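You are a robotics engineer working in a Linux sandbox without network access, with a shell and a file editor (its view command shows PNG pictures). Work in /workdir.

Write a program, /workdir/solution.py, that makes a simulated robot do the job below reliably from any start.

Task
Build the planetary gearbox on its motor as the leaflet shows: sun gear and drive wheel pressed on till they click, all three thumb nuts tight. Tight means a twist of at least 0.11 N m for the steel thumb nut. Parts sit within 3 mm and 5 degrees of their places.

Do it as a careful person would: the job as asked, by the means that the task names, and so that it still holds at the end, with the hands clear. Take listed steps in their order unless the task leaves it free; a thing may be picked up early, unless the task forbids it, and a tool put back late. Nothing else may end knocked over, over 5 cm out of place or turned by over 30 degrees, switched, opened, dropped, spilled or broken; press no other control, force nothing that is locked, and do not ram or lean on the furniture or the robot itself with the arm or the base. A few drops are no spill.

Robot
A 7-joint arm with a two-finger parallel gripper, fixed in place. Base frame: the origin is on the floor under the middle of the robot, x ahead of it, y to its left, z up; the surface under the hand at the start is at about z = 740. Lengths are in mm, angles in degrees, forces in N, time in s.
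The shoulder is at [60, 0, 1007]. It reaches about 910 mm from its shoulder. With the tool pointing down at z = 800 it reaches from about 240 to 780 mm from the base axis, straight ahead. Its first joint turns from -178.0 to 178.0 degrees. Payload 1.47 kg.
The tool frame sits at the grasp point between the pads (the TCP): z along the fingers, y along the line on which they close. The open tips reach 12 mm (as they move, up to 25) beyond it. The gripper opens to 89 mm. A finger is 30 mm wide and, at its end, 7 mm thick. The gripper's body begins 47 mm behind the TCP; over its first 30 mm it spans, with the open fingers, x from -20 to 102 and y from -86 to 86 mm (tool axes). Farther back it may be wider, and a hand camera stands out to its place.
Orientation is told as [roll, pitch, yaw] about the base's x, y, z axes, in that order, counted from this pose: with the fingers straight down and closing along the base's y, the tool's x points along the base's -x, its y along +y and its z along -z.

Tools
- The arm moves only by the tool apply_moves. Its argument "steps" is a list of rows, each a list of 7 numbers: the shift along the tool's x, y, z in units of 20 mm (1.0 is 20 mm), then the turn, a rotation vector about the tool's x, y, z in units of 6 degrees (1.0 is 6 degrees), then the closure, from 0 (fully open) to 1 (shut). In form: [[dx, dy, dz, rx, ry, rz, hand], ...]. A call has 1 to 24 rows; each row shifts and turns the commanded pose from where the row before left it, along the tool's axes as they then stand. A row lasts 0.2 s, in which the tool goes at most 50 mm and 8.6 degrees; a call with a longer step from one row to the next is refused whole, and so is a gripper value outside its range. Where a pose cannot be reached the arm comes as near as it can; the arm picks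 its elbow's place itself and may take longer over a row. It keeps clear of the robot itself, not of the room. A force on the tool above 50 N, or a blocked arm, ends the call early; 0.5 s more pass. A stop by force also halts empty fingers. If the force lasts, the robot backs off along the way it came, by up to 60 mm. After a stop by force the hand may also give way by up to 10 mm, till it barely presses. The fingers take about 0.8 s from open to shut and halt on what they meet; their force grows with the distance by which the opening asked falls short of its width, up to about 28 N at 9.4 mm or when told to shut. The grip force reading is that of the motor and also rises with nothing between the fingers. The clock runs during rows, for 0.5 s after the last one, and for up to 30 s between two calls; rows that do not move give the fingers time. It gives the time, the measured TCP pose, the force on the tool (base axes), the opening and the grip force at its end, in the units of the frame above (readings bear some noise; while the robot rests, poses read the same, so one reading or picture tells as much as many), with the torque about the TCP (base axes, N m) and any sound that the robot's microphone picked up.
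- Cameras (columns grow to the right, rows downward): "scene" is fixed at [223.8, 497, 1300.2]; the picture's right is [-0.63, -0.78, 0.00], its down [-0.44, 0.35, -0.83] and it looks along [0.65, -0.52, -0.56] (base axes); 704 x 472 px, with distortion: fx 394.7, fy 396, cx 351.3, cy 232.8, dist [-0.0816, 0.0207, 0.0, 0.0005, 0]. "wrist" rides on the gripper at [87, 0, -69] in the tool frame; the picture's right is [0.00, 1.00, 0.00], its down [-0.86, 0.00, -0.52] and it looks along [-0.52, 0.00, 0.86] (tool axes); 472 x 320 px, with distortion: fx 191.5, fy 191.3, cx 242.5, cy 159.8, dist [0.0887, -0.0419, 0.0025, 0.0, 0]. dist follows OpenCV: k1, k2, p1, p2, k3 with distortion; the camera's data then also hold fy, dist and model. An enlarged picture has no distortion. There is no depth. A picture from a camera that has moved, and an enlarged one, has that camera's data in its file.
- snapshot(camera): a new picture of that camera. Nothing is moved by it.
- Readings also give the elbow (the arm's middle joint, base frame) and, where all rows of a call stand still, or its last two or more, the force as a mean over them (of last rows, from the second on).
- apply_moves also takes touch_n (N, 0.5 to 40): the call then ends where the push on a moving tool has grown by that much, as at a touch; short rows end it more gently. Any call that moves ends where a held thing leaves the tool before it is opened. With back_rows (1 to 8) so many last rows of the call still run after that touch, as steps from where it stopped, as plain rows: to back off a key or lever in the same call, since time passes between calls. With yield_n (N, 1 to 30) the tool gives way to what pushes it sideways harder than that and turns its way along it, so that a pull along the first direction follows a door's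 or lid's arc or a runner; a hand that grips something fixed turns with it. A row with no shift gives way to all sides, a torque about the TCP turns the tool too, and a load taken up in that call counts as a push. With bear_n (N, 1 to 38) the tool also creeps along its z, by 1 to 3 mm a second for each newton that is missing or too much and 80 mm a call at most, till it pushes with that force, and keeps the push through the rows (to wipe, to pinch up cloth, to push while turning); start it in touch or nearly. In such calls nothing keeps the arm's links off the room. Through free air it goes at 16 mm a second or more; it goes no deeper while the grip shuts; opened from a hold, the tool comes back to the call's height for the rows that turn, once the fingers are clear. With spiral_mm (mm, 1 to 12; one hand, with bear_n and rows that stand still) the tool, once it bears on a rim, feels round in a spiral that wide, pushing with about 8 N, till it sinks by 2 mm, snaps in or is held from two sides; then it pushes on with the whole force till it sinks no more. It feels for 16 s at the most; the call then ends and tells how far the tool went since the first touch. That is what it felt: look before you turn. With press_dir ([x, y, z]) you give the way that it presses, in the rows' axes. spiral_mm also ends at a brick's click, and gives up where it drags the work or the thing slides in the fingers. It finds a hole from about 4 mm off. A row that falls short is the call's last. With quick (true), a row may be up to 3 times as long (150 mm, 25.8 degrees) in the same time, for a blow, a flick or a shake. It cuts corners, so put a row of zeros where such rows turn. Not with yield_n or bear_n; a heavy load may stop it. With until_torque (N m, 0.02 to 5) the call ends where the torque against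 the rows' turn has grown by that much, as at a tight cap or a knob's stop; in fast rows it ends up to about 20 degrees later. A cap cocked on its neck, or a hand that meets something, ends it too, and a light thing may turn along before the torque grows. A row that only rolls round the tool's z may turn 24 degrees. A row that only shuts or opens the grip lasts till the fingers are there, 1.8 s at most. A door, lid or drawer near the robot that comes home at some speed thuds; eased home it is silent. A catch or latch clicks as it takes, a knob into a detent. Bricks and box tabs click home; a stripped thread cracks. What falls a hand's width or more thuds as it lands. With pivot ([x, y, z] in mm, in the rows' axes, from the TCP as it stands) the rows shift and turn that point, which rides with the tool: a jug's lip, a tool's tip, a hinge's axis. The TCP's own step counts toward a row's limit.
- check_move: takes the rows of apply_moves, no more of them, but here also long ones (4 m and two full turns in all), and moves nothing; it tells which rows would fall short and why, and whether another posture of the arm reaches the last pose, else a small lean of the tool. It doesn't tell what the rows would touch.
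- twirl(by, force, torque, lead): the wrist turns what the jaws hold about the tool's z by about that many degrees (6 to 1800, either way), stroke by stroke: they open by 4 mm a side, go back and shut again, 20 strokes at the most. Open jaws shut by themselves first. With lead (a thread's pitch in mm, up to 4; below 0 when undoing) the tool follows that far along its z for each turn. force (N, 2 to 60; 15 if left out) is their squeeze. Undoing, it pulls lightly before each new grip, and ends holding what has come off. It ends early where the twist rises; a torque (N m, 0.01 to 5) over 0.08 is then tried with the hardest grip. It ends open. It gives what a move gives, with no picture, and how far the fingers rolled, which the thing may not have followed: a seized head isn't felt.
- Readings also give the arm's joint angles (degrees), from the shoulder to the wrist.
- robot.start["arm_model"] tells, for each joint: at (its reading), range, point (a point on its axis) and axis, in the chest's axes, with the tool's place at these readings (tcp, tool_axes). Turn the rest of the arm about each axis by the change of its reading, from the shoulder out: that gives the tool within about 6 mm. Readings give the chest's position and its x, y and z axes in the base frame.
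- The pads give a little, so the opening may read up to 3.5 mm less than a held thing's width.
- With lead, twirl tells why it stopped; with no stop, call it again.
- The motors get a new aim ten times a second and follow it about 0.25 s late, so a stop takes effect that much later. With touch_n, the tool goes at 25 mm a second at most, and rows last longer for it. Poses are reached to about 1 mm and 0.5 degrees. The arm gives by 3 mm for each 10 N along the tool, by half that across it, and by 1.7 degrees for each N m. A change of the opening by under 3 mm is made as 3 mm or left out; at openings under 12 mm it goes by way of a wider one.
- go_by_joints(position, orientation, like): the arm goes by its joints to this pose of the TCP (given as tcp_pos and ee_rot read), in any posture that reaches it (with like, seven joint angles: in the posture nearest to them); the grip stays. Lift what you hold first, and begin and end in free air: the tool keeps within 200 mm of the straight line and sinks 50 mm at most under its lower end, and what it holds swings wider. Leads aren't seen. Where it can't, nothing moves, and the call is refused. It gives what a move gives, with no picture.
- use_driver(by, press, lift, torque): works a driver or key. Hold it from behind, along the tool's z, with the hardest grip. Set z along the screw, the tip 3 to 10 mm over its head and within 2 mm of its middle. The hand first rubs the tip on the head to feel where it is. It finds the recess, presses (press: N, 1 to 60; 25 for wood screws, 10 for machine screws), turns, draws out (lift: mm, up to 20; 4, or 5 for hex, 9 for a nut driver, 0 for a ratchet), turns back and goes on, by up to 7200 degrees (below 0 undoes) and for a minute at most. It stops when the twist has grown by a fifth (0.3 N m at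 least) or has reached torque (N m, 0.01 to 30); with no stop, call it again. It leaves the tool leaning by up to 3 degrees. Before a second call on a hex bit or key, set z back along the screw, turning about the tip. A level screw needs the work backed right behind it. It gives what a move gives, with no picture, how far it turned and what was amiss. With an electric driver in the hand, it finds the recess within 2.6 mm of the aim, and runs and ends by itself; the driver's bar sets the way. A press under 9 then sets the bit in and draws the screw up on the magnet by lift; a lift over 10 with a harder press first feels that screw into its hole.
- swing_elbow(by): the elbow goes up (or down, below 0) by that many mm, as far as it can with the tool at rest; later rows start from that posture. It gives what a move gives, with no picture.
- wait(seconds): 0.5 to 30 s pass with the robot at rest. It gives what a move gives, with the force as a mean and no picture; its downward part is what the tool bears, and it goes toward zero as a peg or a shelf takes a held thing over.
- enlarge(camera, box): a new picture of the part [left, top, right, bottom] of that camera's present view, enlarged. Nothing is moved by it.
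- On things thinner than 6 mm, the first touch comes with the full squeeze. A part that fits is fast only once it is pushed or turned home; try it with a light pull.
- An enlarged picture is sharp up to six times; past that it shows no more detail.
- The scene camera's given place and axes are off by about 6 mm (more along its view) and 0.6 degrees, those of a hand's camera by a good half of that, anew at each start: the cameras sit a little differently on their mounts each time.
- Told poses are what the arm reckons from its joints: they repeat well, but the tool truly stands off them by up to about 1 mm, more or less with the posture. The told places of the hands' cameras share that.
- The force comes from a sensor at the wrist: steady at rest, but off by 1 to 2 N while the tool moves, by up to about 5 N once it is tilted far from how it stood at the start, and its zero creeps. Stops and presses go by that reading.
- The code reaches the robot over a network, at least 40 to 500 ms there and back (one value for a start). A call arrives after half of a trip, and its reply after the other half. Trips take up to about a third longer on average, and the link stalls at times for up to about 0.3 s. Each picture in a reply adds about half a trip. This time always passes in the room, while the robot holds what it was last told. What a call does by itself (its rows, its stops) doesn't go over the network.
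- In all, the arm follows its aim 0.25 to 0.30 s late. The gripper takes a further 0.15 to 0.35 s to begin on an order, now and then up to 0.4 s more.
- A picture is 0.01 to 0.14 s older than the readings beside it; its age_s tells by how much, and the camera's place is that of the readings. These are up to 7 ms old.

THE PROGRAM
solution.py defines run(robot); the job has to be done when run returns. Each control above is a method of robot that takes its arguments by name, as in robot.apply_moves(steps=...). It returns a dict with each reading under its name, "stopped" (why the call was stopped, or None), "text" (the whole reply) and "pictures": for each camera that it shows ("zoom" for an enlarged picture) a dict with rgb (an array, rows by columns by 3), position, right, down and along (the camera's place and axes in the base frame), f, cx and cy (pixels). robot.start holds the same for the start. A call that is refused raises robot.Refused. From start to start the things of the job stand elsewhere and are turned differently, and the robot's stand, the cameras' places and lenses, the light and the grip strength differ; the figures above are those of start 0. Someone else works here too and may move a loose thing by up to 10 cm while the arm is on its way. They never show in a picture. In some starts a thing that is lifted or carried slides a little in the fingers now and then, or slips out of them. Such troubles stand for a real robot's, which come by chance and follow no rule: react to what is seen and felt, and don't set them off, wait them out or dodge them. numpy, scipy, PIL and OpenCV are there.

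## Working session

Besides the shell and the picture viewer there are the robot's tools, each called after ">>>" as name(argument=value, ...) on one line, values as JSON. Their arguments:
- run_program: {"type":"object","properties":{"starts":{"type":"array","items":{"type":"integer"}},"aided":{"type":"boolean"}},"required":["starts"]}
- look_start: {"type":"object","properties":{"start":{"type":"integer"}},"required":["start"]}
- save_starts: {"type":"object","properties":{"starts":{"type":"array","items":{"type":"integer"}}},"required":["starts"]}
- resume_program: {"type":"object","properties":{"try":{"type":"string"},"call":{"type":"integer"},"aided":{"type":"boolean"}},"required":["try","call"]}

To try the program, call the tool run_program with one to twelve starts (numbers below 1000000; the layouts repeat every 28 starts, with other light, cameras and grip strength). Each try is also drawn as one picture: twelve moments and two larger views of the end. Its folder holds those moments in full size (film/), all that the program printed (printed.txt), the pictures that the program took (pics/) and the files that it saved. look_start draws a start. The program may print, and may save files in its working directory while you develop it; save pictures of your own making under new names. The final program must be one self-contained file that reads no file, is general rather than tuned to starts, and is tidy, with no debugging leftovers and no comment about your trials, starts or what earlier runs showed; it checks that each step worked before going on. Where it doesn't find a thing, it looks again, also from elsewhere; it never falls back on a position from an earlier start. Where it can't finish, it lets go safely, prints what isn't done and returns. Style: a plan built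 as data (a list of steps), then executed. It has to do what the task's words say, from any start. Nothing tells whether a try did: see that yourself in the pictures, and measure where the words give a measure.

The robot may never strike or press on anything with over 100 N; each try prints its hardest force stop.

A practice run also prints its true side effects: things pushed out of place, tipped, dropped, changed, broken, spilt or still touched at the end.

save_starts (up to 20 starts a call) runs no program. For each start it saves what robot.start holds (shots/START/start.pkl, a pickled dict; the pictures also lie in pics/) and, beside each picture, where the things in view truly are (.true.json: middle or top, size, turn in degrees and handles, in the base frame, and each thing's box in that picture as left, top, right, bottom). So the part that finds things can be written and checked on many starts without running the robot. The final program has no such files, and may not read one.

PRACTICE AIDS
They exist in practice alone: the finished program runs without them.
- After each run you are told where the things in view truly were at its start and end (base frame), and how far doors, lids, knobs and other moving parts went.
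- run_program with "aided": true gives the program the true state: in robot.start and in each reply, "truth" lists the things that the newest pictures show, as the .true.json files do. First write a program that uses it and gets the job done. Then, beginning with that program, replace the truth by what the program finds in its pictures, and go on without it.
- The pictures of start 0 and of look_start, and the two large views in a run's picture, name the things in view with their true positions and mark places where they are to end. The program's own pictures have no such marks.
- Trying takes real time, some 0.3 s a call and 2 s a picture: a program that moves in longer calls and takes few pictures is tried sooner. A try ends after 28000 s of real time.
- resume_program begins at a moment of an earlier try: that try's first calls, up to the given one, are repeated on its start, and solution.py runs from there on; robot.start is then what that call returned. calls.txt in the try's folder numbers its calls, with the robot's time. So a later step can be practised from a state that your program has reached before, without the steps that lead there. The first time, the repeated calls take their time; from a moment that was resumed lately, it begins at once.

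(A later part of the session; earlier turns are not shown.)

```bash
cd /workdir; ls; wc -l src/*.py; cat runs/010_start0/log.txt | tail -150
```

```text
__pycache__
build.sh
dev.py
gb.py
hook.py
m1.py
m2.py
meas.py
mont.py
pics
runs
shots
solution.py
src
start0
t1.py
t2.py
t3.py
t4.py
t5.py
t6.py
t7.py
t8.py
t9.py
tmp
   91 src/a_head.py
  171 src/b_shapes.py
  307 src/c_vision.py
  114 src/d_arm.py
  175 src/e_bench.py
   37 src/f_plan.py
  216 src/g_build.py
 1111 total
   fit steel thumb nut v[233] [579.18 130.06 872.61] yaw 105.2 lean 0.0 q 0.87 d[0.01 0.01 -0.00] 0.0
   fit gearbox cover v[234] [597.33 99.65 817.02] yaw 120.1 lean 0.0 q 0.71 d[0.07 -0.04 -0.00] -0.3
#235 t357 mv5  P[579.0 130.7 870.8] R[0.1 -0.1 -45.0] F[0.0 0.2 -0.2] T[-0.04 0.00 0.01] w16.8 g27.8  
#236 t359 mv11 {'touch_n': 5} P[578.9 130.7 863.7] R[0.2 -0.2 -45.0] F[-0.1 -0.2 0.4] T[0.01 0.01 0.01] w16.8 g27.6 STOP row 8: touch 
GAP 6.499786025185358
#237 t360 mv1  P[578.9 130.7 863.7] R[0.1 -0.2 -45.0] F[-1.0 -0.3 2.3] T[-0.02 -0.01 0.01] w16.8 g27.8  
#238 t364 mv12 {'until_torque': 0.07} P[578.9 130.5 862.8] R[-0.4 -0.5 44.0] F[0.4 0.8 0.2] T[-0.04 -0.01 0.01] w16.8 g28.0  
#239 t366 mv1  P[578.9 130.5 862.8] R[-0.4 -0.5 44.1] F[0.2 0.2 0.2] T[-0.01 0.05 0.00] w21.6 g0.2  
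#240 t370 mv13  P[579.2 131.3 862.5] R[0.2 -0.3 -15.6] F[-0.2 0.3 0.1] T[-0.05 -0.02 -0.01] w21.6 g0.0  
#241 t370 mv1  P[579.1 129.3 862.5] R[-0.3 -0.1 -15.9] F[0.0 0.2 0.2] T[-0.05 0.00 -0.01] w21.6 g0.0  
#242 t372 mv1  P[579.6 130.5 862.7] R[-0.2 -0.2 -15.9] F[0.7 1.6 0.0] T[0.05 -0.06 0.00] w16.8 g27.3  
#243 t373 mv1  P[579.6 130.5 862.7] R[-0.2 -0.2 -15.9] F[0.9 2.5 0.0] T[0.02 -0.07 0.00] w16.8 g27.9  
#244 t378 mv13 {'until_torque': 0.07} P[579.7 130.9 861.5] R[0.2 0.0 43.6] F[0.3 3.9 0.3] T[0.06 -0.05 0.00] w16.8 g27.5  
#245 t379 mv1  P[580.0 128.9 861.8] R[0.2 0.0 44.0] F[-0.1 2.2 0.0] T[-0.02 0.07 0.01] w22.1 g0.1  
#246 t382 mv13  P[579.7 129.1 861.7] R[0.0 0.0 -16.1] F[0.3 0.3 0.3] T[-0.05 0.03 -0.01] w21.6 g0.1  
#247 t384 mv1  P[579.5 130.5 861.9] R[0.0 0.0 -16.4] F[0.1 0.0 -0.2] T[-0.02 0.01 0.01] w22.1 g0.0  
#248 t385 mv1  P[579.5 130.3 861.8] R[0.0 0.0 -16.4] F[-0.0 -0.0 0.1] T[-0.03 0.01 0.00] w16.8 g28.3  
#249 t386 mv1  P[579.5 130.3 861.8] R[0.0 0.0 -16.4] F[-0.1 -0.3 0.2] T[-0.03 0.01 0.01] w16.8 g28.0  
#250 t389 mv13 {'until_torque': 0.07} P[579.8 130.9 860.8] R[0.1 0.0 43.8] F[0.3 0.3 0.0] T[0.01 0.05 0.00] w16.8 g27.9  
#251 t391 mv1  P[579.8 130.9 860.9] R[0.1 0.0 43.9] F[0.4 -0.0 0.1] T[-0.01 0.04 0.01] w21.6 g0.0  
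#252 t394 mv13  P[578.8 130.7 860.9] R[0.0 -0.2 -15.4] F[0.3 0.3 -0.2] T[-0.06 0.04 0.00] w21.6 g0.0  
#253 t395 mv1  P[579.6 129.7 861.0] R[0.2 0.2 -15.7] F[0.2 0.2 0.1] T[-0.05 0.03 0.01] w21.6 g0.1  
#254 t397 mv1  P[579.8 130.2 861.1] R[0.2 0.2 -15.7] F[0.4 0.4 0.1] T[-0.05 0.02 0.01] w16.8 g28.1  
#255 t398 mv1  P[579.9 130.3 861.3] R[0.2 0.2 -15.7] F[-0.5 0.1 1.8] T[-0.06 0.06 0.01] w16.8 g27.8  
#256 t401 mv13 {'until_torque': 0.07} P[579.9 130.8 860.3] R[0.3 0.2 43.6] F[-2.5 2.3 0.9] T[-0.09 0.06 0.02] w16.8 g28.1  
#257 t402 mv1  P[580.3 129.9 860.3] R[0.4 0.2 43.5] F[-0.7 0.8 0.2] T[-0.01 0.07 0.01] w21.6 g0.0  
#258 t406 mv13  P[580.4 130.2 860.6] R[-0.1 0.1 -15.5] F[0.0 0.2 0.0] T[-0.04 0.01 0.00] w21.6 g0.0  
#259 t407 mv1  P[578.6 130.5 859.8] R[-0.1 0.1 -15.8] F[0.2 0.2 0.0] T[-0.06 0.03 0.01] w21.6 g0.0  
#260 t408 mv1  P[578.7 130.8 859.8] R[0.0 0.1 -15.7] F[0.5 0.6 -0.0] T[0.00 0.04 0.01] w16.8 g28.3  
#261 t409 mv1  P[578.7 130.8 859.8] R[0.0 0.1 -15.7] F[0.5 1.5 0.0] T[-0.03 0.00 0.01] w16.8 g27.5  
#262 t413 mv13 {'until_torque': 0.07} P[578.9 130.4 859.2] R[-0.1 -0.1 43.8] F[0.0 0.6 -0.2] T[-0.06 0.05 0.01] w16.8 g28.0  
#263 t415 mv1  P[578.9 130.4 859.2] R[-0.1 -0.1 43.7] F[0.2 0.4 -0.1] T[-0.06 0.04 0.00] w22.1 g0.0  
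#264 t418 mv13  P[579.1 130.8 859.6] R[-0.1 -0.1 -15.7] F[0.3 0.1 -0.1] T[-0.04 0.04 -0.01] w22.1 g0.1  
#265 t419 mv1  P[579.9 130.0 859.3] R[0.1 0.4 -15.7] F[0.4 0.7 -0.3] T[-0.11 0.06 0.00] w22.1 g0.1  
#266 t421 mv1  P[580.0 130.3 859.4] R[0.1 0.3 -15.7] F[0.3 0.6 -0.1] T[-0.07 0.02 0.00] w16.8 g27.7  
#267 t422 mv1  P[580.0 130.3 859.4] R[0.1 0.3 -15.7] F[-0.4 0.4 2.3] T[-0.09 0.07 0.00] w16.8 g27.5  
#268 t426 mv13 {'until_torque': 0.07} P[579.9 130.9 858.5] R[0.3 0.0 43.7] F[0.8 2.8 -0.3] T[0.05 -0.02 0.01] w16.8 g28.3  
#269 t428 mv1  P[580.2 129.8 858.7] R[0.3 0.0 43.9] F[0.3 1.3 -0.3] T[-0.03 0.04 0.00] w21.6 g0.0  
#270 t431 mv13  P[580.0 130.0 858.8] R[0.4 0.2 -15.8] F[0.1 0.4 0.0] T[-0.07 0.01 0.00] w21.6 g0.0  
#271 t432 mv1  P[579.0 130.4 858.5] R[-0.3 0.0 -15.9] F[0.3 0.3 -0.2] T[-0.06 0.05 0.00] w21.6 g0.1  
#272 t433 mv1  P[579.0 130.8 858.6] R[-0.3 -0.1 -15.9] F[0.6 0.9 -0.2] T[-0.12 0.05 0.02] w16.8 g27.8  
#273 t434 mv1  P[579.0 130.8 858.6] R[-0.3 0.0 -15.9] F[-0.5 1.1 2.3] T[-0.13 0.05 0.02] w16.8 g27.8  
#274 t438 mv13 {'until_torque': 0.07} P[579.1 130.4 857.9] R[0.0 0.1 43.8] F[0.4 1.1 0.7] T[-0.06 0.00 0.02] w16.8 g28.5  
#275 t440 mv1  P[579.2 130.4 858.0] R[0.0 0.1 43.8] F[0.3 0.5 0.2] T[-0.05 0.03 0.01] w21.6 g0.1  
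#276 t443 mv13  P[579.1 130.6 857.9] R[-0.1 -0.2 -15.6] F[0.1 0.3 -0.2] T[-0.05 0.02 0.00] w21.6 g0.1  
#277 t444 mv1  P[579.2 130.5 857.6] R[-0.1 -0.1 -16.0] F[0.3 0.3 -0.2] T[-0.07 0.06 0.00] w21.6 g0.0  
#278 t446 mv1  P[579.9 130.3 857.7] R[0.0 0.0 -15.7] F[0.4 0.6 -0.2] T[0.02 0.00 -0.02] w16.8 g28.5  
#279 t447 mv1  P[579.9 130.3 857.7] R[0.1 0.1 -15.7] F[-0.6 0.5 1.9] T[-0.11 0.01 -0.01] w16.8 g27.9  
#280 t450 mv24 {'until_torque': 0.07} P[579.2 130.0 857.3] R[-0.3 -0.1 -103.3] F[0.4 0.4 0.5] T[-0.02 0.01 -0.02] w16.8 g27.6 STOP row 13: the torque grew by the amount asked 
#281 t452 mv3  P[579.2 130.0 857.2] R[-0.3 -0.1 -106.1] F[0.4 0.6 -0.1] T[-0.07 0.10 0.05] w16.8 g27.7  
#282 t453 mv3  P[579.2 130.0 857.2] R[-0.4 -0.1 -108.9] F[0.2 0.7 -0.1] T[-0.09 0.08 0.04] w16.8 g27.7  
#283 t454 mv3  P[579.2 130.1 857.2] R[-0.4 -0.1 -112.0] F[0.2 0.2 -0.2] T[0.01 0.03 0.04] w16.8 g28.5  
#284 t456 mv3  P[579.2 130.2 857.2] R[-0.4 0.0 -115.1] F[0.2 0.3 -0.1] T[-0.03 0.00 0.06] w16.8 g27.6  
#285 t457 mv3  P[579.2 130.1 857.2] R[-0.4 0.0 -118.1] F[-0.2 0.5 -0.2] T[-0.05 0.00 0.04] w16.8 g28.3  
#286 t458 mv3  P[579.1 130.2 857.2] R[-0.4 0.0 -120.9] F[0.0 0.6 -0.1] T[-0.04 0.01 0.06] w16.8 g28.0  
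#287 t460 mv3  P[579.2 130.2 857.2] R[-0.4 0.0 -123.8] F[-0.1 0.5 -0.1] T[-0.10 -0.04 0.07] w16.8 g27.9  
#288 t461 mv3  P[579.2 130.3 857.2] R[-0.4 0.0 -126.8] F[0.2 0.3 -0.1] T[-0.02 0.02 0.06] w16.8 g28.3  
#289 t463 mv3  P[579.1 130.3 857.2] R[-0.3 0.0 -130.0] F[-0.2 0.5 0.0] T[-0.03 0.04 0.05] w16.8 g28.0  
#290 t464 mv3  P[579.1 130.4 857.2] R[-0.3 0.0 -132.9] F[0.0 0.3 -0.0] T[-0.04 0.07 0.06] w16.8 g27.9  
#291 t465 mv3  P[579.2 130.4 857.2] R[-0.4 0.0 -135.9] F[0.1 0.3 0.1] T[-0.02 0.01 0.08] w16.8 g27.8  
#292 t467 mv3  P[579.3 130.5 857.2] R[-0.4 0.0 -138.9] F[0.3 0.4 0.1] T[-0.04 0.06 0.07] w16.8 g27.4  
#293 t468 mv3  P[579.2 130.5 857.2] R[-0.4 -0.2 -142.0] F[-0.1 0.3 0.2] T[-0.05 0.06 0.05] w16.8 g27.8  
#294 t470 mv3  P[579.1 130.6 857.3] R[-0.4 -0.2 -144.8] F[0.0 0.4 0.1] T[-0.06 0.00 0.09] w16.8 g27.6  
final
#295 t471 mv3  P[579.1 130.6 857.3] R[-0.4 -0.2 -144.9] F[0.0 0.4 0.1] T[-0.04 0.00 0.07] w16.8 g27.6  
#296 t472 mv10 {'until_torque': 0.05} P[579.2 130.6 857.3] R[-0.4 -0.2 -145.0] F[-0.5 0.8 0.0] T[-0.08 -0.02 -0.06] w16.8 g28.3 STOP row 2: the torque grew by the amount asked 
#297 t473 mv3  P[579.2 130.6 857.3] R[-0.4 -0.2 -144.9] F[-0.1 0.4 -0.0] T[-0.10 -0.03 0.00] w16.8 g27.8  
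#298 t475 mv2  P[579.2 130.6 857.3] R[-0.4 -0.2 -144.9] F[-0.1 0.4 -0.1] T[-0.05 -0.02 0.01] w21.6 g0.0  
#299 t477 mv5  P[579.0 130.5 902.0] R[-0.4 -0.2 -144.9] F[0.0 0.6 -0.2] T[-0.11 0.00 0.00] w21.6 g0.0  
#300 t478 mv1  P[579.1 130.5 901.9] R[-0.4 -0.2 -144.9] F[0.0 0.5 -0.1] T[-0.07 0.02 0.01] w59.6 g0.1  
   fit steel thumb nut v[301] [579.43 130.52 821.92] yaw 105.1 lean 0.0 q 0.89 d[-0.12 0.14 -0.21] 0.0
#302 t482 mv12  P[715.1 70.0 820.2] R[0.0 -0.1 -120.2] F[0.1 0.2 -0.1] T[-0.06 0.01 0.00] w26.9 g0.1  
   search steel thumb nut v[303] [715.79 69.81 740.42] yaw 0.0 lean 0.0 q 0.96
#304 t484 mv2  P[715.0 69.4 787.4] R[0.0 -0.1 -120.2] F[0.4 0.2 0.1] T[-0.04 0.06 0.00] w26.9 g0.0  
#305 t485 mv5 {'touch_n': 4} P[714.8 69.6 775.1] R[0.0 -0.1 -120.2] F[0.3 0.5 0.3] T[-0.09 0.04 0.01] w26.9 g0.1  
#306 t487 mv2  P[714.7 69.6 775.1] R[0.0 -0.1 -119.7] F[0.4 0.4 0.2] T[-0.07 0.03 0.01] w16.8 g27.7  
   fit steel thumb nut v[307] [715.37 70.27 740.28] yaw -0.0 lean 0.1 q 0.89 d[-0.64 0.34 -0.00] -0.0
#308 t489 mv2  P[714.8 70.2 785.0] R[0.0 -0.1 -119.7] F[-0.1 0.4 -0.7] T[-0.08 -0.01 0.00] w16.8 g27.7  
#309 t493 mv19  P[578.8 68.0 906.3] R[0.0 0.0 -44.2] F[0.4 0.5 -0.2] T[-0.09 0.06 -0.01] w16.8 g27.4  
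   fit steel thumb nut v[310] [578.69 68.42 871.51] yaw 75.5 lean 0.0 q 0.84 d[-0.04 -0.01 0.00] 0.0
   fit gearbox cover v[311] [597.32 99.48 817.03] yaw 119.7 lean 0.0 q 0.65 d[0.06 -0.22 0.00] -0.7
#312 t496 mv5  P[579.6 68.3 870.3] R[0.0 -0.3 -44.7] F[0.3 0.3 -0.1] T[-0.07 0.04 0.00] w16.8 g27.7  
#313 t498 mv11 {'touch_n': 5} P[579.6 68.9 863.0] R[0.0 -0.4 -44.7] F[-0.6 0.2 0.7] T[-0.05 0.01 0.02] w16.8 g28.5 STOP row 8: touch 
GAP 6.199733779461894
#314 t499 mv1  P[579.6 68.9 863.0] R[0.0 -0.4 -44.7] F[-0.7 0.3 2.4] T[-0.07 0.04 0.01] w16.8 g27.7  
#315 t503 mv12 {'until_torque': 0.07} P[579.8 69.5 862.0] R[0.0 0.1 37.0] F[-2.2 2.5 1.8] T[-0.11 0.03 0.01] w16.8 g27.8  
#316 t505 mv1  P[579.9 68.3 862.0] R[0.0 0.1 37.0] F[-0.2 1.0 0.3] T[-0.10 0.04 0.00] w22.1 g0.0  
#317 t508 mv13  P[580.4 68.5 861.9] R[-0.1 -0.2 -22.3] F[0.7 0.5 0.4] T[-0.09 0.08 -0.01] w22.1 g0.0  
#318 t509 mv1  P[578.7 68.8 862.1] R[-0.1 -0.2 -22.4] F[0.2 0.2 0.0] T[-0.04 0.04 0.00] w22.1 g0.0  
#319 t511 mv1  P[578.8 69.4 862.1] R[0.0 0.0 -22.4] F[0.6 0.9 -0.1] T[0.00 0.02 0.00] w16.8 g27.2  
#320 t512 mv1  P[578.8 69.4 862.1] R[0.0 0.0 -22.4] F[1.0 2.4 0.0] T[-0.05 0.00 0.00] w16.8 g28.2  
#321 t516 mv13 {'until_torque': 0.07} P[578.8 68.9 861.3] R[-0.1 -0.2 37.5] F[0.1 1.0 0.0] T[-0.09 0.05 -0.02] w16.8 g28.0  
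#322 t518 mv1  P[578.8 68.9 861.3] R[-0.1 -0.2 37.6] F[0.3 0.6 -0.2] T[-0.05 0.05 0.00] w22.1 g0.0  
#323 t521 mv13  P[579.0 69.3 861.2] R[0.2 -0.2 -22.2] F[0.2 0.3 -0.2] T[-0.07 0.03 0.00] w22.1 g0.0  
#324 t522 mv1  P[579.4 68.2 861.3] R[-0.1 0.4 -22.4] F[0.4 0.1 -0.4] T[-0.03 0.06 0.00] w22.1 g0.0  
#325 t523 mv1  P[579.8 68.7 861.6] R[0.0 0.4 -22.4] F[1.0 1.1 -0.2] T[0.04 0.04 0.01] w16.8 g27.8  
#326 t524 mv1  P[579.8 68.7 861.6] R[0.0 0.4 -22.4] F[1.6 2.4 0.0] T[0.03 0.03 0.01] w16.8 g27.8  
#327 t528 mv13 {'until_torque': 0.07} P[579.9 69.4 860.8] R[0.3 0.0 37.0] F[0.7 2.7 0.0] T[-0.03 0.07 0.01] w16.8 g27.7  
#328 t530 mv1  P[579.3 68.4 861.0] R[0.2 0.3 37.2] F[0.8 1.2 -0.3] T[-0.06 0.08 0.00] w21.6 g0.2  
#329 t533 mv13  P[579.3 68.4 861.5] R[-0.3 0.2 -22.5] F[0.2 0.3 -0.4] T[-0.06 0.04 -0.01] w21.6 g0.1  
#330 t534 mv1  P[579.6 69.2 860.6] R[0.1 0.1 -22.7] F[0.5 0.4 -0.1] T[-0.07 0.07 0.00] w21.6 g0.0  
#331 t536 mv1  P[579.5 69.0 860.5] R[0.1 0.1 -22.7] F[0.2 0.3 0.1] T[-0.08 0.07 -0.01] w16.8 g27.5  
#332 t537 mv1  P[579.5 69.0 860.5] R[0.1 0.1 -22.7] F[-0.9 -0.2 2.5] T[-0.08 0.07 -0.01] w16.8 g28.2  
#333 t542 mv13 {'until_torque': 0.07} P[579.6 69.2 859.6] R[0.1 -0.1 37.5] F[0.1 1.3 -0.4] T[-0.13 0.06 -0.01] w16.8 g28.0  
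#334 t543 mv1  P[579.6 69.2 859.7] R[0.1 -0.1 37.6] F[0.4 0.7 -0.4] T[-0.12 0.07 0.00] w22.1 g0.0  
#335 t546 mv13  P[579.5 69.1 859.6] R[0.1 -0.1 -22.5] F[0.4 0.6 -0.1] T[-0.11 0.07 0.01] w22.1 g0.1  
#336 t547 mv1  P[579.5 69.2 860.0] R[0.1 -0.1 -22.5] F[0.7 0.6 -0.3] T[-0.11 0.10 0.00] w22.1 g0.0  
#337 t549 mv1  P[579.1 69.1 860.1] R[0.2 -0.2 -22.4] F[1.1 1.4 -0.4] T[-0.02 0.06 0.00] w16.8 g27.7  
#338 t550 mv1  P[579.2 69.1 860.1] R[0.1 0.0 -22.4] F[-1.5 2.1 2.7] T[0.00 0.12 -0.01] w16.8 g27.7  
#339 t555 mv13 {'until_torque': 0.07} P[579.3 68.9 859.2] R[0.3 0.0 37.8] F[-2.0 1.7 0.4] T[-0.08 0.05 0.01] w16.8 g27.5  
#340 t556 mv1  P[579.3 68.4 859.2] R[0.3 0.0 37.6] F[-0.3 0.7 -0.0] T[-0.06 0.08 0.00] w22.1 g0.0  
#341 t559 mv13  P[578.8 68.6 858.8] R[0.0 0.2 -22.1] F[-0.1 0.8 -0.5] T[-0.14 0.00 -0.01] w22.1 g0.1  
#342 t560 mv1  P[580.0 69.0 858.9] R[0.0 0.2 -22.4] F[0.6 0.4 -0.2] T[-0.09 0.09 -0.02] w22.1 g0.1  
#343 t562 mv1  P[579.9 68.8 858.9] R[0.0 0.2 -22.4] F[0.4 0.2 -0.2] T[-0.10 0.09 -0.01] w16.8 g28.1  
#344 t563 mv1  P[579.9 68.8 858.9] R[0.0 0.2 -22.4] F[0.5 -0.2 -0.3] T[-0.10 0.13 0.00] w16.8 g27.6  
#345 t566 mv13 {'until_torque': 0.07} P[579.9 69.4 858.3] R[0.1 0.0 37.0] F[-2.4 2.1 0.1] T[-0.05 0.08 0.01] w16.8 g27.6  
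#346 t568 mv1  P[580.4 68.7 858.8] R[0.1 0.0 37.2] F[-0.3 1.1 -0.2] T[-0.07 0.11 -0.01] w21.6 g0.1  
#347 t571 mv13  P[580.1 68.2 858.7] R[0.2 -0.3 -22.4] F[0.6 0.6 -0.4] T[-0.10 0.09 -0.01] w21.6 g0.0  
#348 t572 mv1  P[579.4 69.0 858.7] R[-0.1 0.3 -22.5] F[0.6 0.5 -0.2] T[-0.10 0.08 0.00] w21.6 g0.1  
#349 t574 mv1  P[579.6 69.0 858.7] R[-0.1 0.3 -22.5] F[0.7 0.5 -0.2] T[-0.11 0.08 -0.02] w16.8 g27.8  
#350 t574 mv1  P[579.6 69.0 858.7] R[-0.1 0.3 -22.5] F[-0.1 0.5 2.3] T[-0.14 0.13 -0.01] w16.8 g27.7  
#351 t579 mv13 {'until_torque': 0.07} P[579.5 69.5 857.9] R[0.1 0.2 37.5] F[0.8 0.9 0.1] T[-0.15 0.07 -0.01] w16.8 g28.4  
#352 t581 mv1  P[579.5 69.4 857.9] R[0.1 0.2 37.6] F[0.8 0.5 -0.4] T[-0.09 0.12 0.00] w22.1 g0.1  
#353 t584 mv13  P[579.0 68.8 856.8] R[-0.3 0.3 -22.1] F[0.5 0.2 -0.7] T[-0.07 0.09 -0.01] w22.1 g0.0  
#354 t585 mv1  P[579.8 69.7 858.3] R[0.3 0.1 -22.4] F[0.7 0.4 -0.2] T[-0.08 0.10 0.00] w22.1 g0.1  
#355 t587 mv1  P[579.6 68.8 858.2] R[0.2 0.1 -22.5] F[0.1 -0.5 -0.1] T[-0.10 0.13 -0.02] w16.8 g28.0  
#356 t588 mv1  P[579.6 68.8 858.2] R[0.2 0.1 -22.4] F[-0.5 -1.0 1.6] T[-0.11 0.13 -0.01] w16.8 g27.7  
#357 t592 mv24 {'until_torque': 0.07} P[579.2 68.9 857.9] R[0.1 0.1 -106.7] F[1.1 -0.1 0.4] T[-0.06 0.12 -0.03] w16.8 g27.8 STOP row 12: the torque grew by the amount asked 
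#358 t594 mv3  P[579.2 68.9 857.9] R[0.1 0.1 -109.7] F[0.7 -0.1 -0.1] T[-0.04 0.04 0.04] w16.8 g27.7  
#359 t595 mv3  P[579.2 68.9 857.9] R[0.1 0.1 -112.5] F[0.6 0.5 -0.1] T[-0.07 0.04 0.01] w16.8 g27.4  
#360 t596 mv3  P[579.1 68.8 857.9] R[0.1 0.1 -115.8] F[0.5 0.3 -0.3] T[-0.05 0.11 0.04] w16.8 g28.0  
#361 t598 mv3  P[579.2 68.9 857.9] R[0.1 0.1 -118.7] F[0.8 0.2 -0.3] T[-0.11 0.09 0.06] w16.8 g28.2  
#362 t599 mv3  P[579.3 69.1 857.9] R[0.1 0.1 -121.8] F[1.2 0.6 -0.4] T[-0.14 0.13 0.05] w16.8 g28.1  
#363 t601 mv3  P[579.2 69.0 857.9] R[0.1 0.1 -124.7] F[0.6 0.3 -0.1] T[-0.10 0.08 0.07] w16.8 g27.8  
#364 t602 mv3  P[579.2 69.0 857.9] R[0.1 0.1 -127.6] F[0.9 0.6 -0.3] T[-0.06 0.13 0.05] w16.8 g27.4  
#365 t604 mv3  P[579.2 69.0 857.9] R[0.1 0.1 -130.6] F[1.1 0.2 -0.2] T[-0.12 0.13 0.07] w16.8 g28.1  
#366 t605 mv3  P[579.3 69.2 857.9] R[0.1 0.1 -133.6] F[1.1 0.2 -0.2] T[-0.02 0.11 0.04] w16.8 g28.0  
#367 t606 mv3  P[579.3 69.1 857.9] R[0.1 0.1 -136.5] F[0.9 0.3 -0.2] T[-0.06 0.12 0.07] w16.8 g28.2  
#368 t608 mv3  P[579.3 69.1 857.9] R[0.1 0.1 -139.7] F[0.5 0.4 -0.4] T[-0.04 0.10 0.06] w16.8 g27.6  
#369 t609 mv3  P[579.4 69.1 857.9] R[0.0 0.1 -142.5] F[0.7 0.3 -0.4] T[-0.11 0.05 0.07] w16.8 g28.2  
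#370 t610 mv3  P[579.5 69.2 857.9] R[0.0 0.1 -145.6] F[1.0 0.1 -0.4] T[-0.04 0.17 0.06] w16.8 g27.7  
#371 t612 mv3  P[579.5 69.2 857.9] R[0.0 0.1 -148.7] F[0.9 -0.1 -0.5] T[-0.05 0.11 0.07] w16.8 g28.4  
final
#372 t613 mv3  P[579.5 69.2 857.9] R[0.0 0.1 -148.7] F[0.9 0.1 -0.5] T[-0.05 0.08 0.05] w16.8 g28.0  
#373 t614 mv10 {'until_torque': 0.05} P[579.3 69.0 857.9] R[0.0 0.3 -148.8] F[0.5 0.7 0.0] T[-0.08 0.08 -0.05] w16.8 g27.8 STOP row 2: the torque grew by the amount asked 
#374 t616 mv3  P[579.3 69.0 857.9] R[0.0 0.3 -148.9] F[0.8 0.4 -0.3] T[-0.06 0.13 0.01] w16.8 g27.8  
#375 t617 mv2  P[579.3 69.1 857.9] R[0.0 0.3 -148.9] F[0.7 0.2 -0.3] T[-0.05 0.11 0.00] w21.6 g0.1  
#376 t619 mv5  P[579.7 69.2 903.1] R[0.0 0.3 -148.9] F[0.6 0.1 -0.3] T[-0.04 0.08 -0.01] w21.6 g0.1  
#377 t620 mv1  P[579.7 69.1 902.9] R[0.0 0.3 -148.9] F[0.5 0.1 -0.3] T[-0.04 0.07 -0.01] w59.6 g0.0  
   fit steel thumb nut v[378] [579.31 68.96 822.00] yaw 74.7 lean 0.0 q 0.94 d[-0.12 0.14 -0.13] 0.0
```

```bash
cd /workdir; cat src/a_head.py src/b_shapes.py; cat solution.py
```

```text
"""Builds the planetary gearbox on its motor, in the order of the leaflet.

Lengths are in mm, angles in degrees, forces in N.  A pose is a 4 x 4 matrix.  Parts are found by fitting
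their outlines to enlarged pictures of the wrist camera.
"""
from dataclasses import dataclass, field, replace
from functools import cache, cached_property

import cv2
import numpy as np
from scipy.optimize import least_squares
from scipy.spatial.transform import Rotation


class Trouble(Exception):
    """A step did not work."""


# ---------------------------------------------------------------------------------------------- geometry

def pose(position=(0, 0, 0), turn=(0, 0, 0)):
    """The pose at a position, turned by a rotation vector."""
    matrix = np.eye(4)
    matrix[:3, :3] = Rotation.from_rotvec(turn, degrees=True).as_matrix()
    matrix[:3, 3] = position
    return matrix


def upright(position=(0, 0, 0), yaw=0.0):
    return pose(position, (0, 0, yaw))


def shifted(frame, shift):
    """The pose moved along the base's axes."""
    return pose(shift) @ frame


def raised(frame, by):
    return shifted(frame, (0, 0, by))


def inverse(frame):
    return np.linalg.inv(frame)


def transform(frame, points):
    return np.asarray(points, float) @ frame[:3, :3].T + frame[:3, 3]


def turn_of(frame):
    return Rotation.from_matrix(frame[:3, :3]).as_rotvec(degrees=True)


def yaw_of(frame):
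    return bearing(frame[:2, 0])


def lean_of(frame):
    """The angle between a pose's z and the vertical."""
    return np.degrees(np.arccos(np.clip(frame[2, 2], -1, 1)))


def bearing(vector):
    return np.degrees(np.arctan2(vector[1], vector[0]))


def polar(radius, angle, z=0.0):
    return np.array([radius * np.cos(np.radians(angle)), radius * np.sin(np.radians(angle)), z])


def wrap(angle, period=360.0):
    return (angle + period / 2) % period - period / 2


def turned_near(frame, yaw, period):
    """Of the poses that look the same, the one whose yaw is nearest to `yaw`."""
    return frame @ upright(yaw=period * round(wrap(yaw - yaw_of(frame)) / period)) if period else frame


def apart(a, b):
    """The level distance between two poses."""
    return np.linalg.norm(a[:2, 3] - b[:2, 3])


def tool_pose(position, heading, tilt=0.0):
    """Fingers down, the camera's side toward `heading`, the finger tips swung that way by `tilt`."""
    return upright(position, heading) @ pose(turn=(0, -tilt, 0)) @ pose(turn=(180, 0, 0))


def tilt_of(tool):
    return np.degrees(np.arcsin(np.clip(tool[2, 0], -1, 1)))


# ------------------------------------------------------------------------------------- shapes of the parts

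STUD_CIRCLE = 35.5
PIN_CIRCLE = 15.0
THIRDS = (0.0, 120.0, 240.0)


@dataclass
class Shape:
    """A part in its own frame: the origin is under its middle, z runs up its axis."""
    name: str
    radius: float
    height: float
    period: float           # the turn that maps it onto itself; 0 for a round part
    rims: list              # (radius, z) of the circles round its axis that show from above
    solids: list            # (x, y, inner radius, outer radius, bottom, top) of the tubes that hide things
    paint: tuple            # (name of the colour, radius, z) of a circle on which that colour shows
    outlines: list = field(default_factory=list)    # further edges: rows of a point and its direction
    posts: list = field(default_factory=list)       # (x, y, radius, bottom, top) of smooth cylinders

    def edges(self, eye):
        """Points and directions of all edges, with the flanks of its cylinders as seen from `eye`."""
        rows = list(self.outlines) + [arc(radius, z) for radius, z in self.rims]
        for x, y, radius, bottom, top in self.posts:
            toward = eye[:2] - (x, y)
            distance = np.linalg.norm(toward)
            if distance > 0.25 * abs(eye[2] - top) + radius:
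                for side in (-1, 1):
                    foot = polar(radius, bearing(toward) + side * np.degrees(np.arccos(radius / distance))) + (x, y, 0)
                    rows.append(stroke(foot + (0, 0, bottom), foot + (0, 0, top)))
        return np.vstack(rows)

    def hides(self, points, eye):
        """Which of the points this part hides from `eye`."""
        hidden = np.zeros(len(points), bool)
        rays = eye - points
        rise = np.where(np.abs(rays[:, 2]) < 1e-6, 1e-6, rays[:, 2])
        square = np.maximum((rays[:, :2] ** 2).sum(1), 1e-9)
        for x, y, inner, outer, bottom, top in self.solids:
            ends = np.sort(np.clip((np.array([[bottom + 0.2], [top - 0.2]]) - points[:, 2]) / rise, 0, 1), axis=0)
            offset = points[:, :2] - (x, y)
            nearest = np.clip(-(offset * rays[:, :2]).sum(1) / square, *ends)
            reach = np.linalg.norm(offset + np.vstack([ends, nearest])[..., None] * rays[:, :2], axis=2)
            hidden |= (ends[1] > ends[0]) & (reach[2] < outer - 0.15) & (reach[:2].max(0) > inner + 0.15)
        return hidden


def arc(radius, z, centre=(0, 0), first=0.0, last=360.0):
    count = int(np.ceil((last - first) / 360 * np.clip(6 * radius, 20, 110)))
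    angle = np.radians(first + (np.arange(count) + 0.5) * (last - first) / count)
    cos, sin = np.cos(angle), np.sin(angle)
    return np.stack([centre[0] + radius * cos, centre[1] + radius * sin, z + 0 * cos, -sin, cos, 0 * cos], 1)


def stroke(start, end, spacing=1.5):
    start, end = np.array(start, float), np.array(end, float)
    length = np.linalg.norm(end - start)
    count = int(np.ceil(length / spacing))
    share = (np.arange(count)[:, None] + 0.5) / count
    return np.hstack([start + share * (end - start), np.tile((end - start) / length, (count, 1))])


def repeated(edges, period=120.0, first=0.0):
    """The edges, again and again round the axis."""
    edges = np.vstack(edges)
    turns = [upright(yaw=yaw)[:3, :3].T for yaw in np.arange(first, first + 360, period)]
    return np.vstack([np.hstack([edges[:, :3] @ turn, edges[:, 3:] @ turn]) for turn in turns])


def three(circle, *sizes):
    return [(*polar(circle, angle)[:2], *sizes) for angle in THIRDS]


def lug_outline(z):
    """The three lugs that the motor's plate, the ring gear and the cover share."""
    return repeated([arc(6.85, z, (STUD_CIRCLE, 0), -90, 90),
                     stroke((27.5, 6.85, z), (STUD_CIRCLE, 6.85, z)), stroke((27.5, -6.85, z), (STUD_CIRCLE, -6.85, z))])


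def lugged_solids(inner, bottom, top):
    return ([(0, 0, inner, 27.35, bottom, top)] + three(STUD_CIRCLE, 3.6, 6.85, bottom, top)
            + three(28.5, -1, 4.5, bottom, top))


def tooth_outline(z):
    return repeated([stroke((r0, side * w0, z), (r1, side * w1, z), 0.5) for side in (-1, 1)
                     for r0, w0, r1, w1 in ((6.4, 0.8, 7.4, 0.74), (7.4, 0.74, 8.4, 0.36))], 30)


MOTOR = Shape(
    "motor", 62, 43, 120, [(27.35, 0)],
    lugged_solids(-1, -3, 0) + three(STUD_CIRCLE, -1, 3, 0, 42.5) + [(0, 0, -1, 2.5, 0, 14.4), (0, 0, -1, 4.5, 0, 4)]
    + [(0, 0, -1, 32, -43, -3), (0, 0, -1, 46, -48, -42)]
    + [(x * offset, y * offset, -1, 46 - offset, -48, -41) for x in (-1, 1) for y in (-1, 1) for offset in (25, 39)],
    ("steel", 18, 0), [lug_outline(0), repeated([arc(2.35, 43.2, (STUD_CIRCLE, 0))]), arc(1.8, 15)],
    three(STUD_CIRCLE, 3, 2, 42) + [(0, 0, 2.5, 5, 14)])
CARRIER = Shape(
    "planet carrier", 19.8, 27.5, 120, [(19.8, 4.45), (5.15, 4.5)],
    [(0, 0, 5.15, 19.8, 0, 4.45)] + three(PIN_CIRCLE, -1, 2.45, 0, 26.7), ("teal", 10, 4.5),
    [repeated([arc(1.72, 27.45, (PIN_CIRCLE, 0))])], three(PIN_CIRCLE, 2.45, 12, 26))
SUN = Shape(
    "sun gear", 8.7, 10, 30, [(2.7, 10)], [(0, 0, 2.6, 8.7, 0, 10)], ("brass", 4.5, 10),
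    [tooth_outline(10), repeated([arc(5.95, 10, first=11, last=19)], 30)])
PLANET = Shape(
    "planet gear", 8.7, 18.3, 30, [(2.62, 18.3), (5.48, 18.15)], [(0, 0, 2.6, 5.7, 0, 17.9), (0, 0, 2.6, 8.7, 0, 10)],
    ("white", 4.2, 18), [tooth_outline(10)], [(0, 0, 5.8, 11, 17)])
RING = Shape(
    "ring gear", 42.5, 28.8, 120, [(24.05, 28.8), (27.38, 28.8)], lugged_solids(24, 0, 28.8), ("orange", 25.7, 28.8),
    [lug_outline(28.8), repeated([arc(3.2, 28.8, (STUD_CIRCLE, 0))])])
OUTPUT = Shape(
    "output carrier", 19.8, 35.8, 120, [(19.85, 6.35), (3.2, 35.8)], [(0, 0, -1, 19.8, 0, 6.35), (0, 0, -1, 3.95, 0, 35.1)],
    ("teal", 10, 6.4), [repeated([arc(2.74, 6.35, (PIN_CIRCLE, 0))])], [(0, 0, 3.95, 14, 34.5)])
COVER = Shape(
    "gearbox cover", 42.5, 13.8, 120, [(27.35, 5.1), (14.75, 13.7), (11.22, 13.8), (5.33, 9.4)],
    lugged_solids(5, 0, 5.1) + [(0, 0, 11.2, 14.75, 0, 13.7), (0, 0, 5.3, 14.75, 0, 9.4)],
    ("dark", 21, 5), [lug_outline(5.1), repeated([arc(3.24, 5.1, (STUD_CIRCLE, 0))])])
BEARING = Shape(
    "output bearing", 11, 7, 0, [(10.55, 6.9), (9.4, 6.9), (5.97, 6.9), (4.5, 6.9)], [(0, 0, 4.2, 11, 0, 6.5)], ("red", 7.8, 7))
NUT = Shape(
    "steel thumb nut", 8.6, 16.3, 0, [(8.25, 16.3), (3.74, 16.3)], [(0, 0, 3.2, 8.25, 6, 16.3), (0, 0, 3.2, 6, 0, 6)],
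    ("steel", 6, 16), posts=[(0, 0, 8.4, 7, 16)])
WHEEL = Shape(
    "drive wheel", 10, 17, 0, [(9.95, 16.65)], [(0, 0, -1, 9.95, 0, 16.65)], ("black", 6, 17), [arc(9.92, 0.8)])
KINDS = (MOTOR, RING, COVER, CARRIER, OUTPUT, BEARING, WHEEL, SUN, PLANET, NUT)


# ------------------------------------------------------------------------------------- shape of the gripper

FULL_OPENING = 89.0
CORNER_RADIUS = 4.0


def tip_length(opening):
    """How far the finger tips reach beyond the TCP: they swing on links 55 mm long."""
    return np.sqrt(55.0 ** 2 - (opening / 2 - 8.9) ** 2) - 30.0


class Hand:
    """The gripper at an opening, as boxes in the tool's frame."""

    def __init__(self, opening):
        self.opening = opening
        pad, tip = opening / 2, tip_length(opening)
        finger = np.array([[(-15, pad, tip - 50), (15, pad + 7, tip)],
                           [(-8.5, pad, tip - 60), (8.5, pad + 13, tip - 8)],
                           [(-15, pad, -75), (15, 51 + 0.4 * opening, tip - 62)]])
        body, camera, plug = [(-25, -52, -140), (25, 52, -45)], [(66, -18, -110), (104, 18, -47)], [(-62, -25, -140), (-25, 25, -95)]
        self.boxes = np.vstack([finger, np.sort(finger * (1, -1, 1), axis=1), [body, camera, plug]])

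    def hides(self, points, eye):
        """Which of the points the fingers hide from `eye`."""
        rays = np.where(np.abs(eye - points) < 1e-6, 1e-6, eye - points)
        boxes = self.boxes[:6] + np.array([[-0.5], [0.5]])
        crossings = np.sort((boxes[:, :, None] - points) / rays, axis=1)
        return (np.maximum(crossings[:, 0].max(2), 0) < crossings[:, 1].min(2)).any(0)

    @cached_property
    def skin(self):
        """Points on the undersides and the ends of the boxes, closest together near the finger tips."""
        points = []
        for low, high in self.boxes:
            spacing = 2.5 if high[2] > 0 else 7.0
            x, y, z = (np.linspace(a, b, int((b - a) / spacing) + 2) for a, b in zip(low, high))
            for face in ((x, y, z[-1:]), (x[[0, -1]], y, z[::-2])):
                points.append(np.stack(np.meshgrid(*face), -1).reshape(-1, 3))
        points = np.vstack(points)
        corner = np.clip(np.abs(points[:, 0]) - 15 + CORNER_RADIUS, 0, CORNER_RADIUS)
        lowest = tip_length(self.opening) - CORNER_RADIUS + np.sqrt(CORNER_RADIUS ** 2 - corner ** 2)
        return np.column_stack([points[:, :2], np.minimum(points[:, 2], lowest)])
import sys; sys.path.insert(0,'/workdir')
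import gb,hook
from gb import *
from hook import say,f1
def run(robot):
    robot=hook.spy(robot)
    B=hook.restore(robot,'/workdir/runs/009_start0/ck_9.pkl',224);arm=B.arm;b=B.bench;cam=B.camera
    S={s.name:s for s in KINDS}
    for t in b.things+b.built: t.shape=S[t.shape.name]
    for st in PLAN[9:11]:
        B.fetch(st);seat,tool=B.put_in(st)
        arm.follow(arm.line(raised(tool,-3),step=1.5),touch_n=5)
        gap=arm.pose[2,3]-tool[2,3];say('GAP',gap)
        out=arm.azimuth(seat[:3,3])
        def roll(by,step,**k):
            n=int(np.ceil(abs(by)/step));a=arm.aim
            return arm.follow([a@pose(turn=(0,0,by*i/n)) for i in range(1,n+1)],**k)
        arm.follow(arm.line(raised(arm.aim,-1.2)))
        for stroke in range(12):
            by=arm.wrist_turn(arm.aim)+150
            stop=roll(by,23.5 if gap>1.0 else 8,until_torque=0.07)
            gap=max(0,gap-by/360)
            if stop:
                for i in range(14):
                    roll(3,3,rest=2)
                    if abs(arm.reading['wrist_torque'][2])>0.2: break
                say('final');arm.follow([],rest=3)
                roll(10,1,until_torque=0.05);arm.follow([],rest=3)
                break
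            arm.grip(21.5);arm.aim=arm.pose
            roll(-(150-arm.wrist_turn(arm.aim)),23.5)
            arm.aim=arm.pose
            arm.follow([tool_pose(seat[:3,3]+(0,0,gap+9.8+tip_length(16.7)),yaw_of(arm.aim))])
            arm.grip(0)
            arm.follow(arm.line(raised(arm.aim,-0.7)))
        B.let_go(22,45)
        p=Found(st.shape,seat);b.built.append(p)
        arm.grip(60)
        B.measure(p,shift=(0.3,0.3,3),widths=(2,1.2,.7,.4,.3,.3))
```

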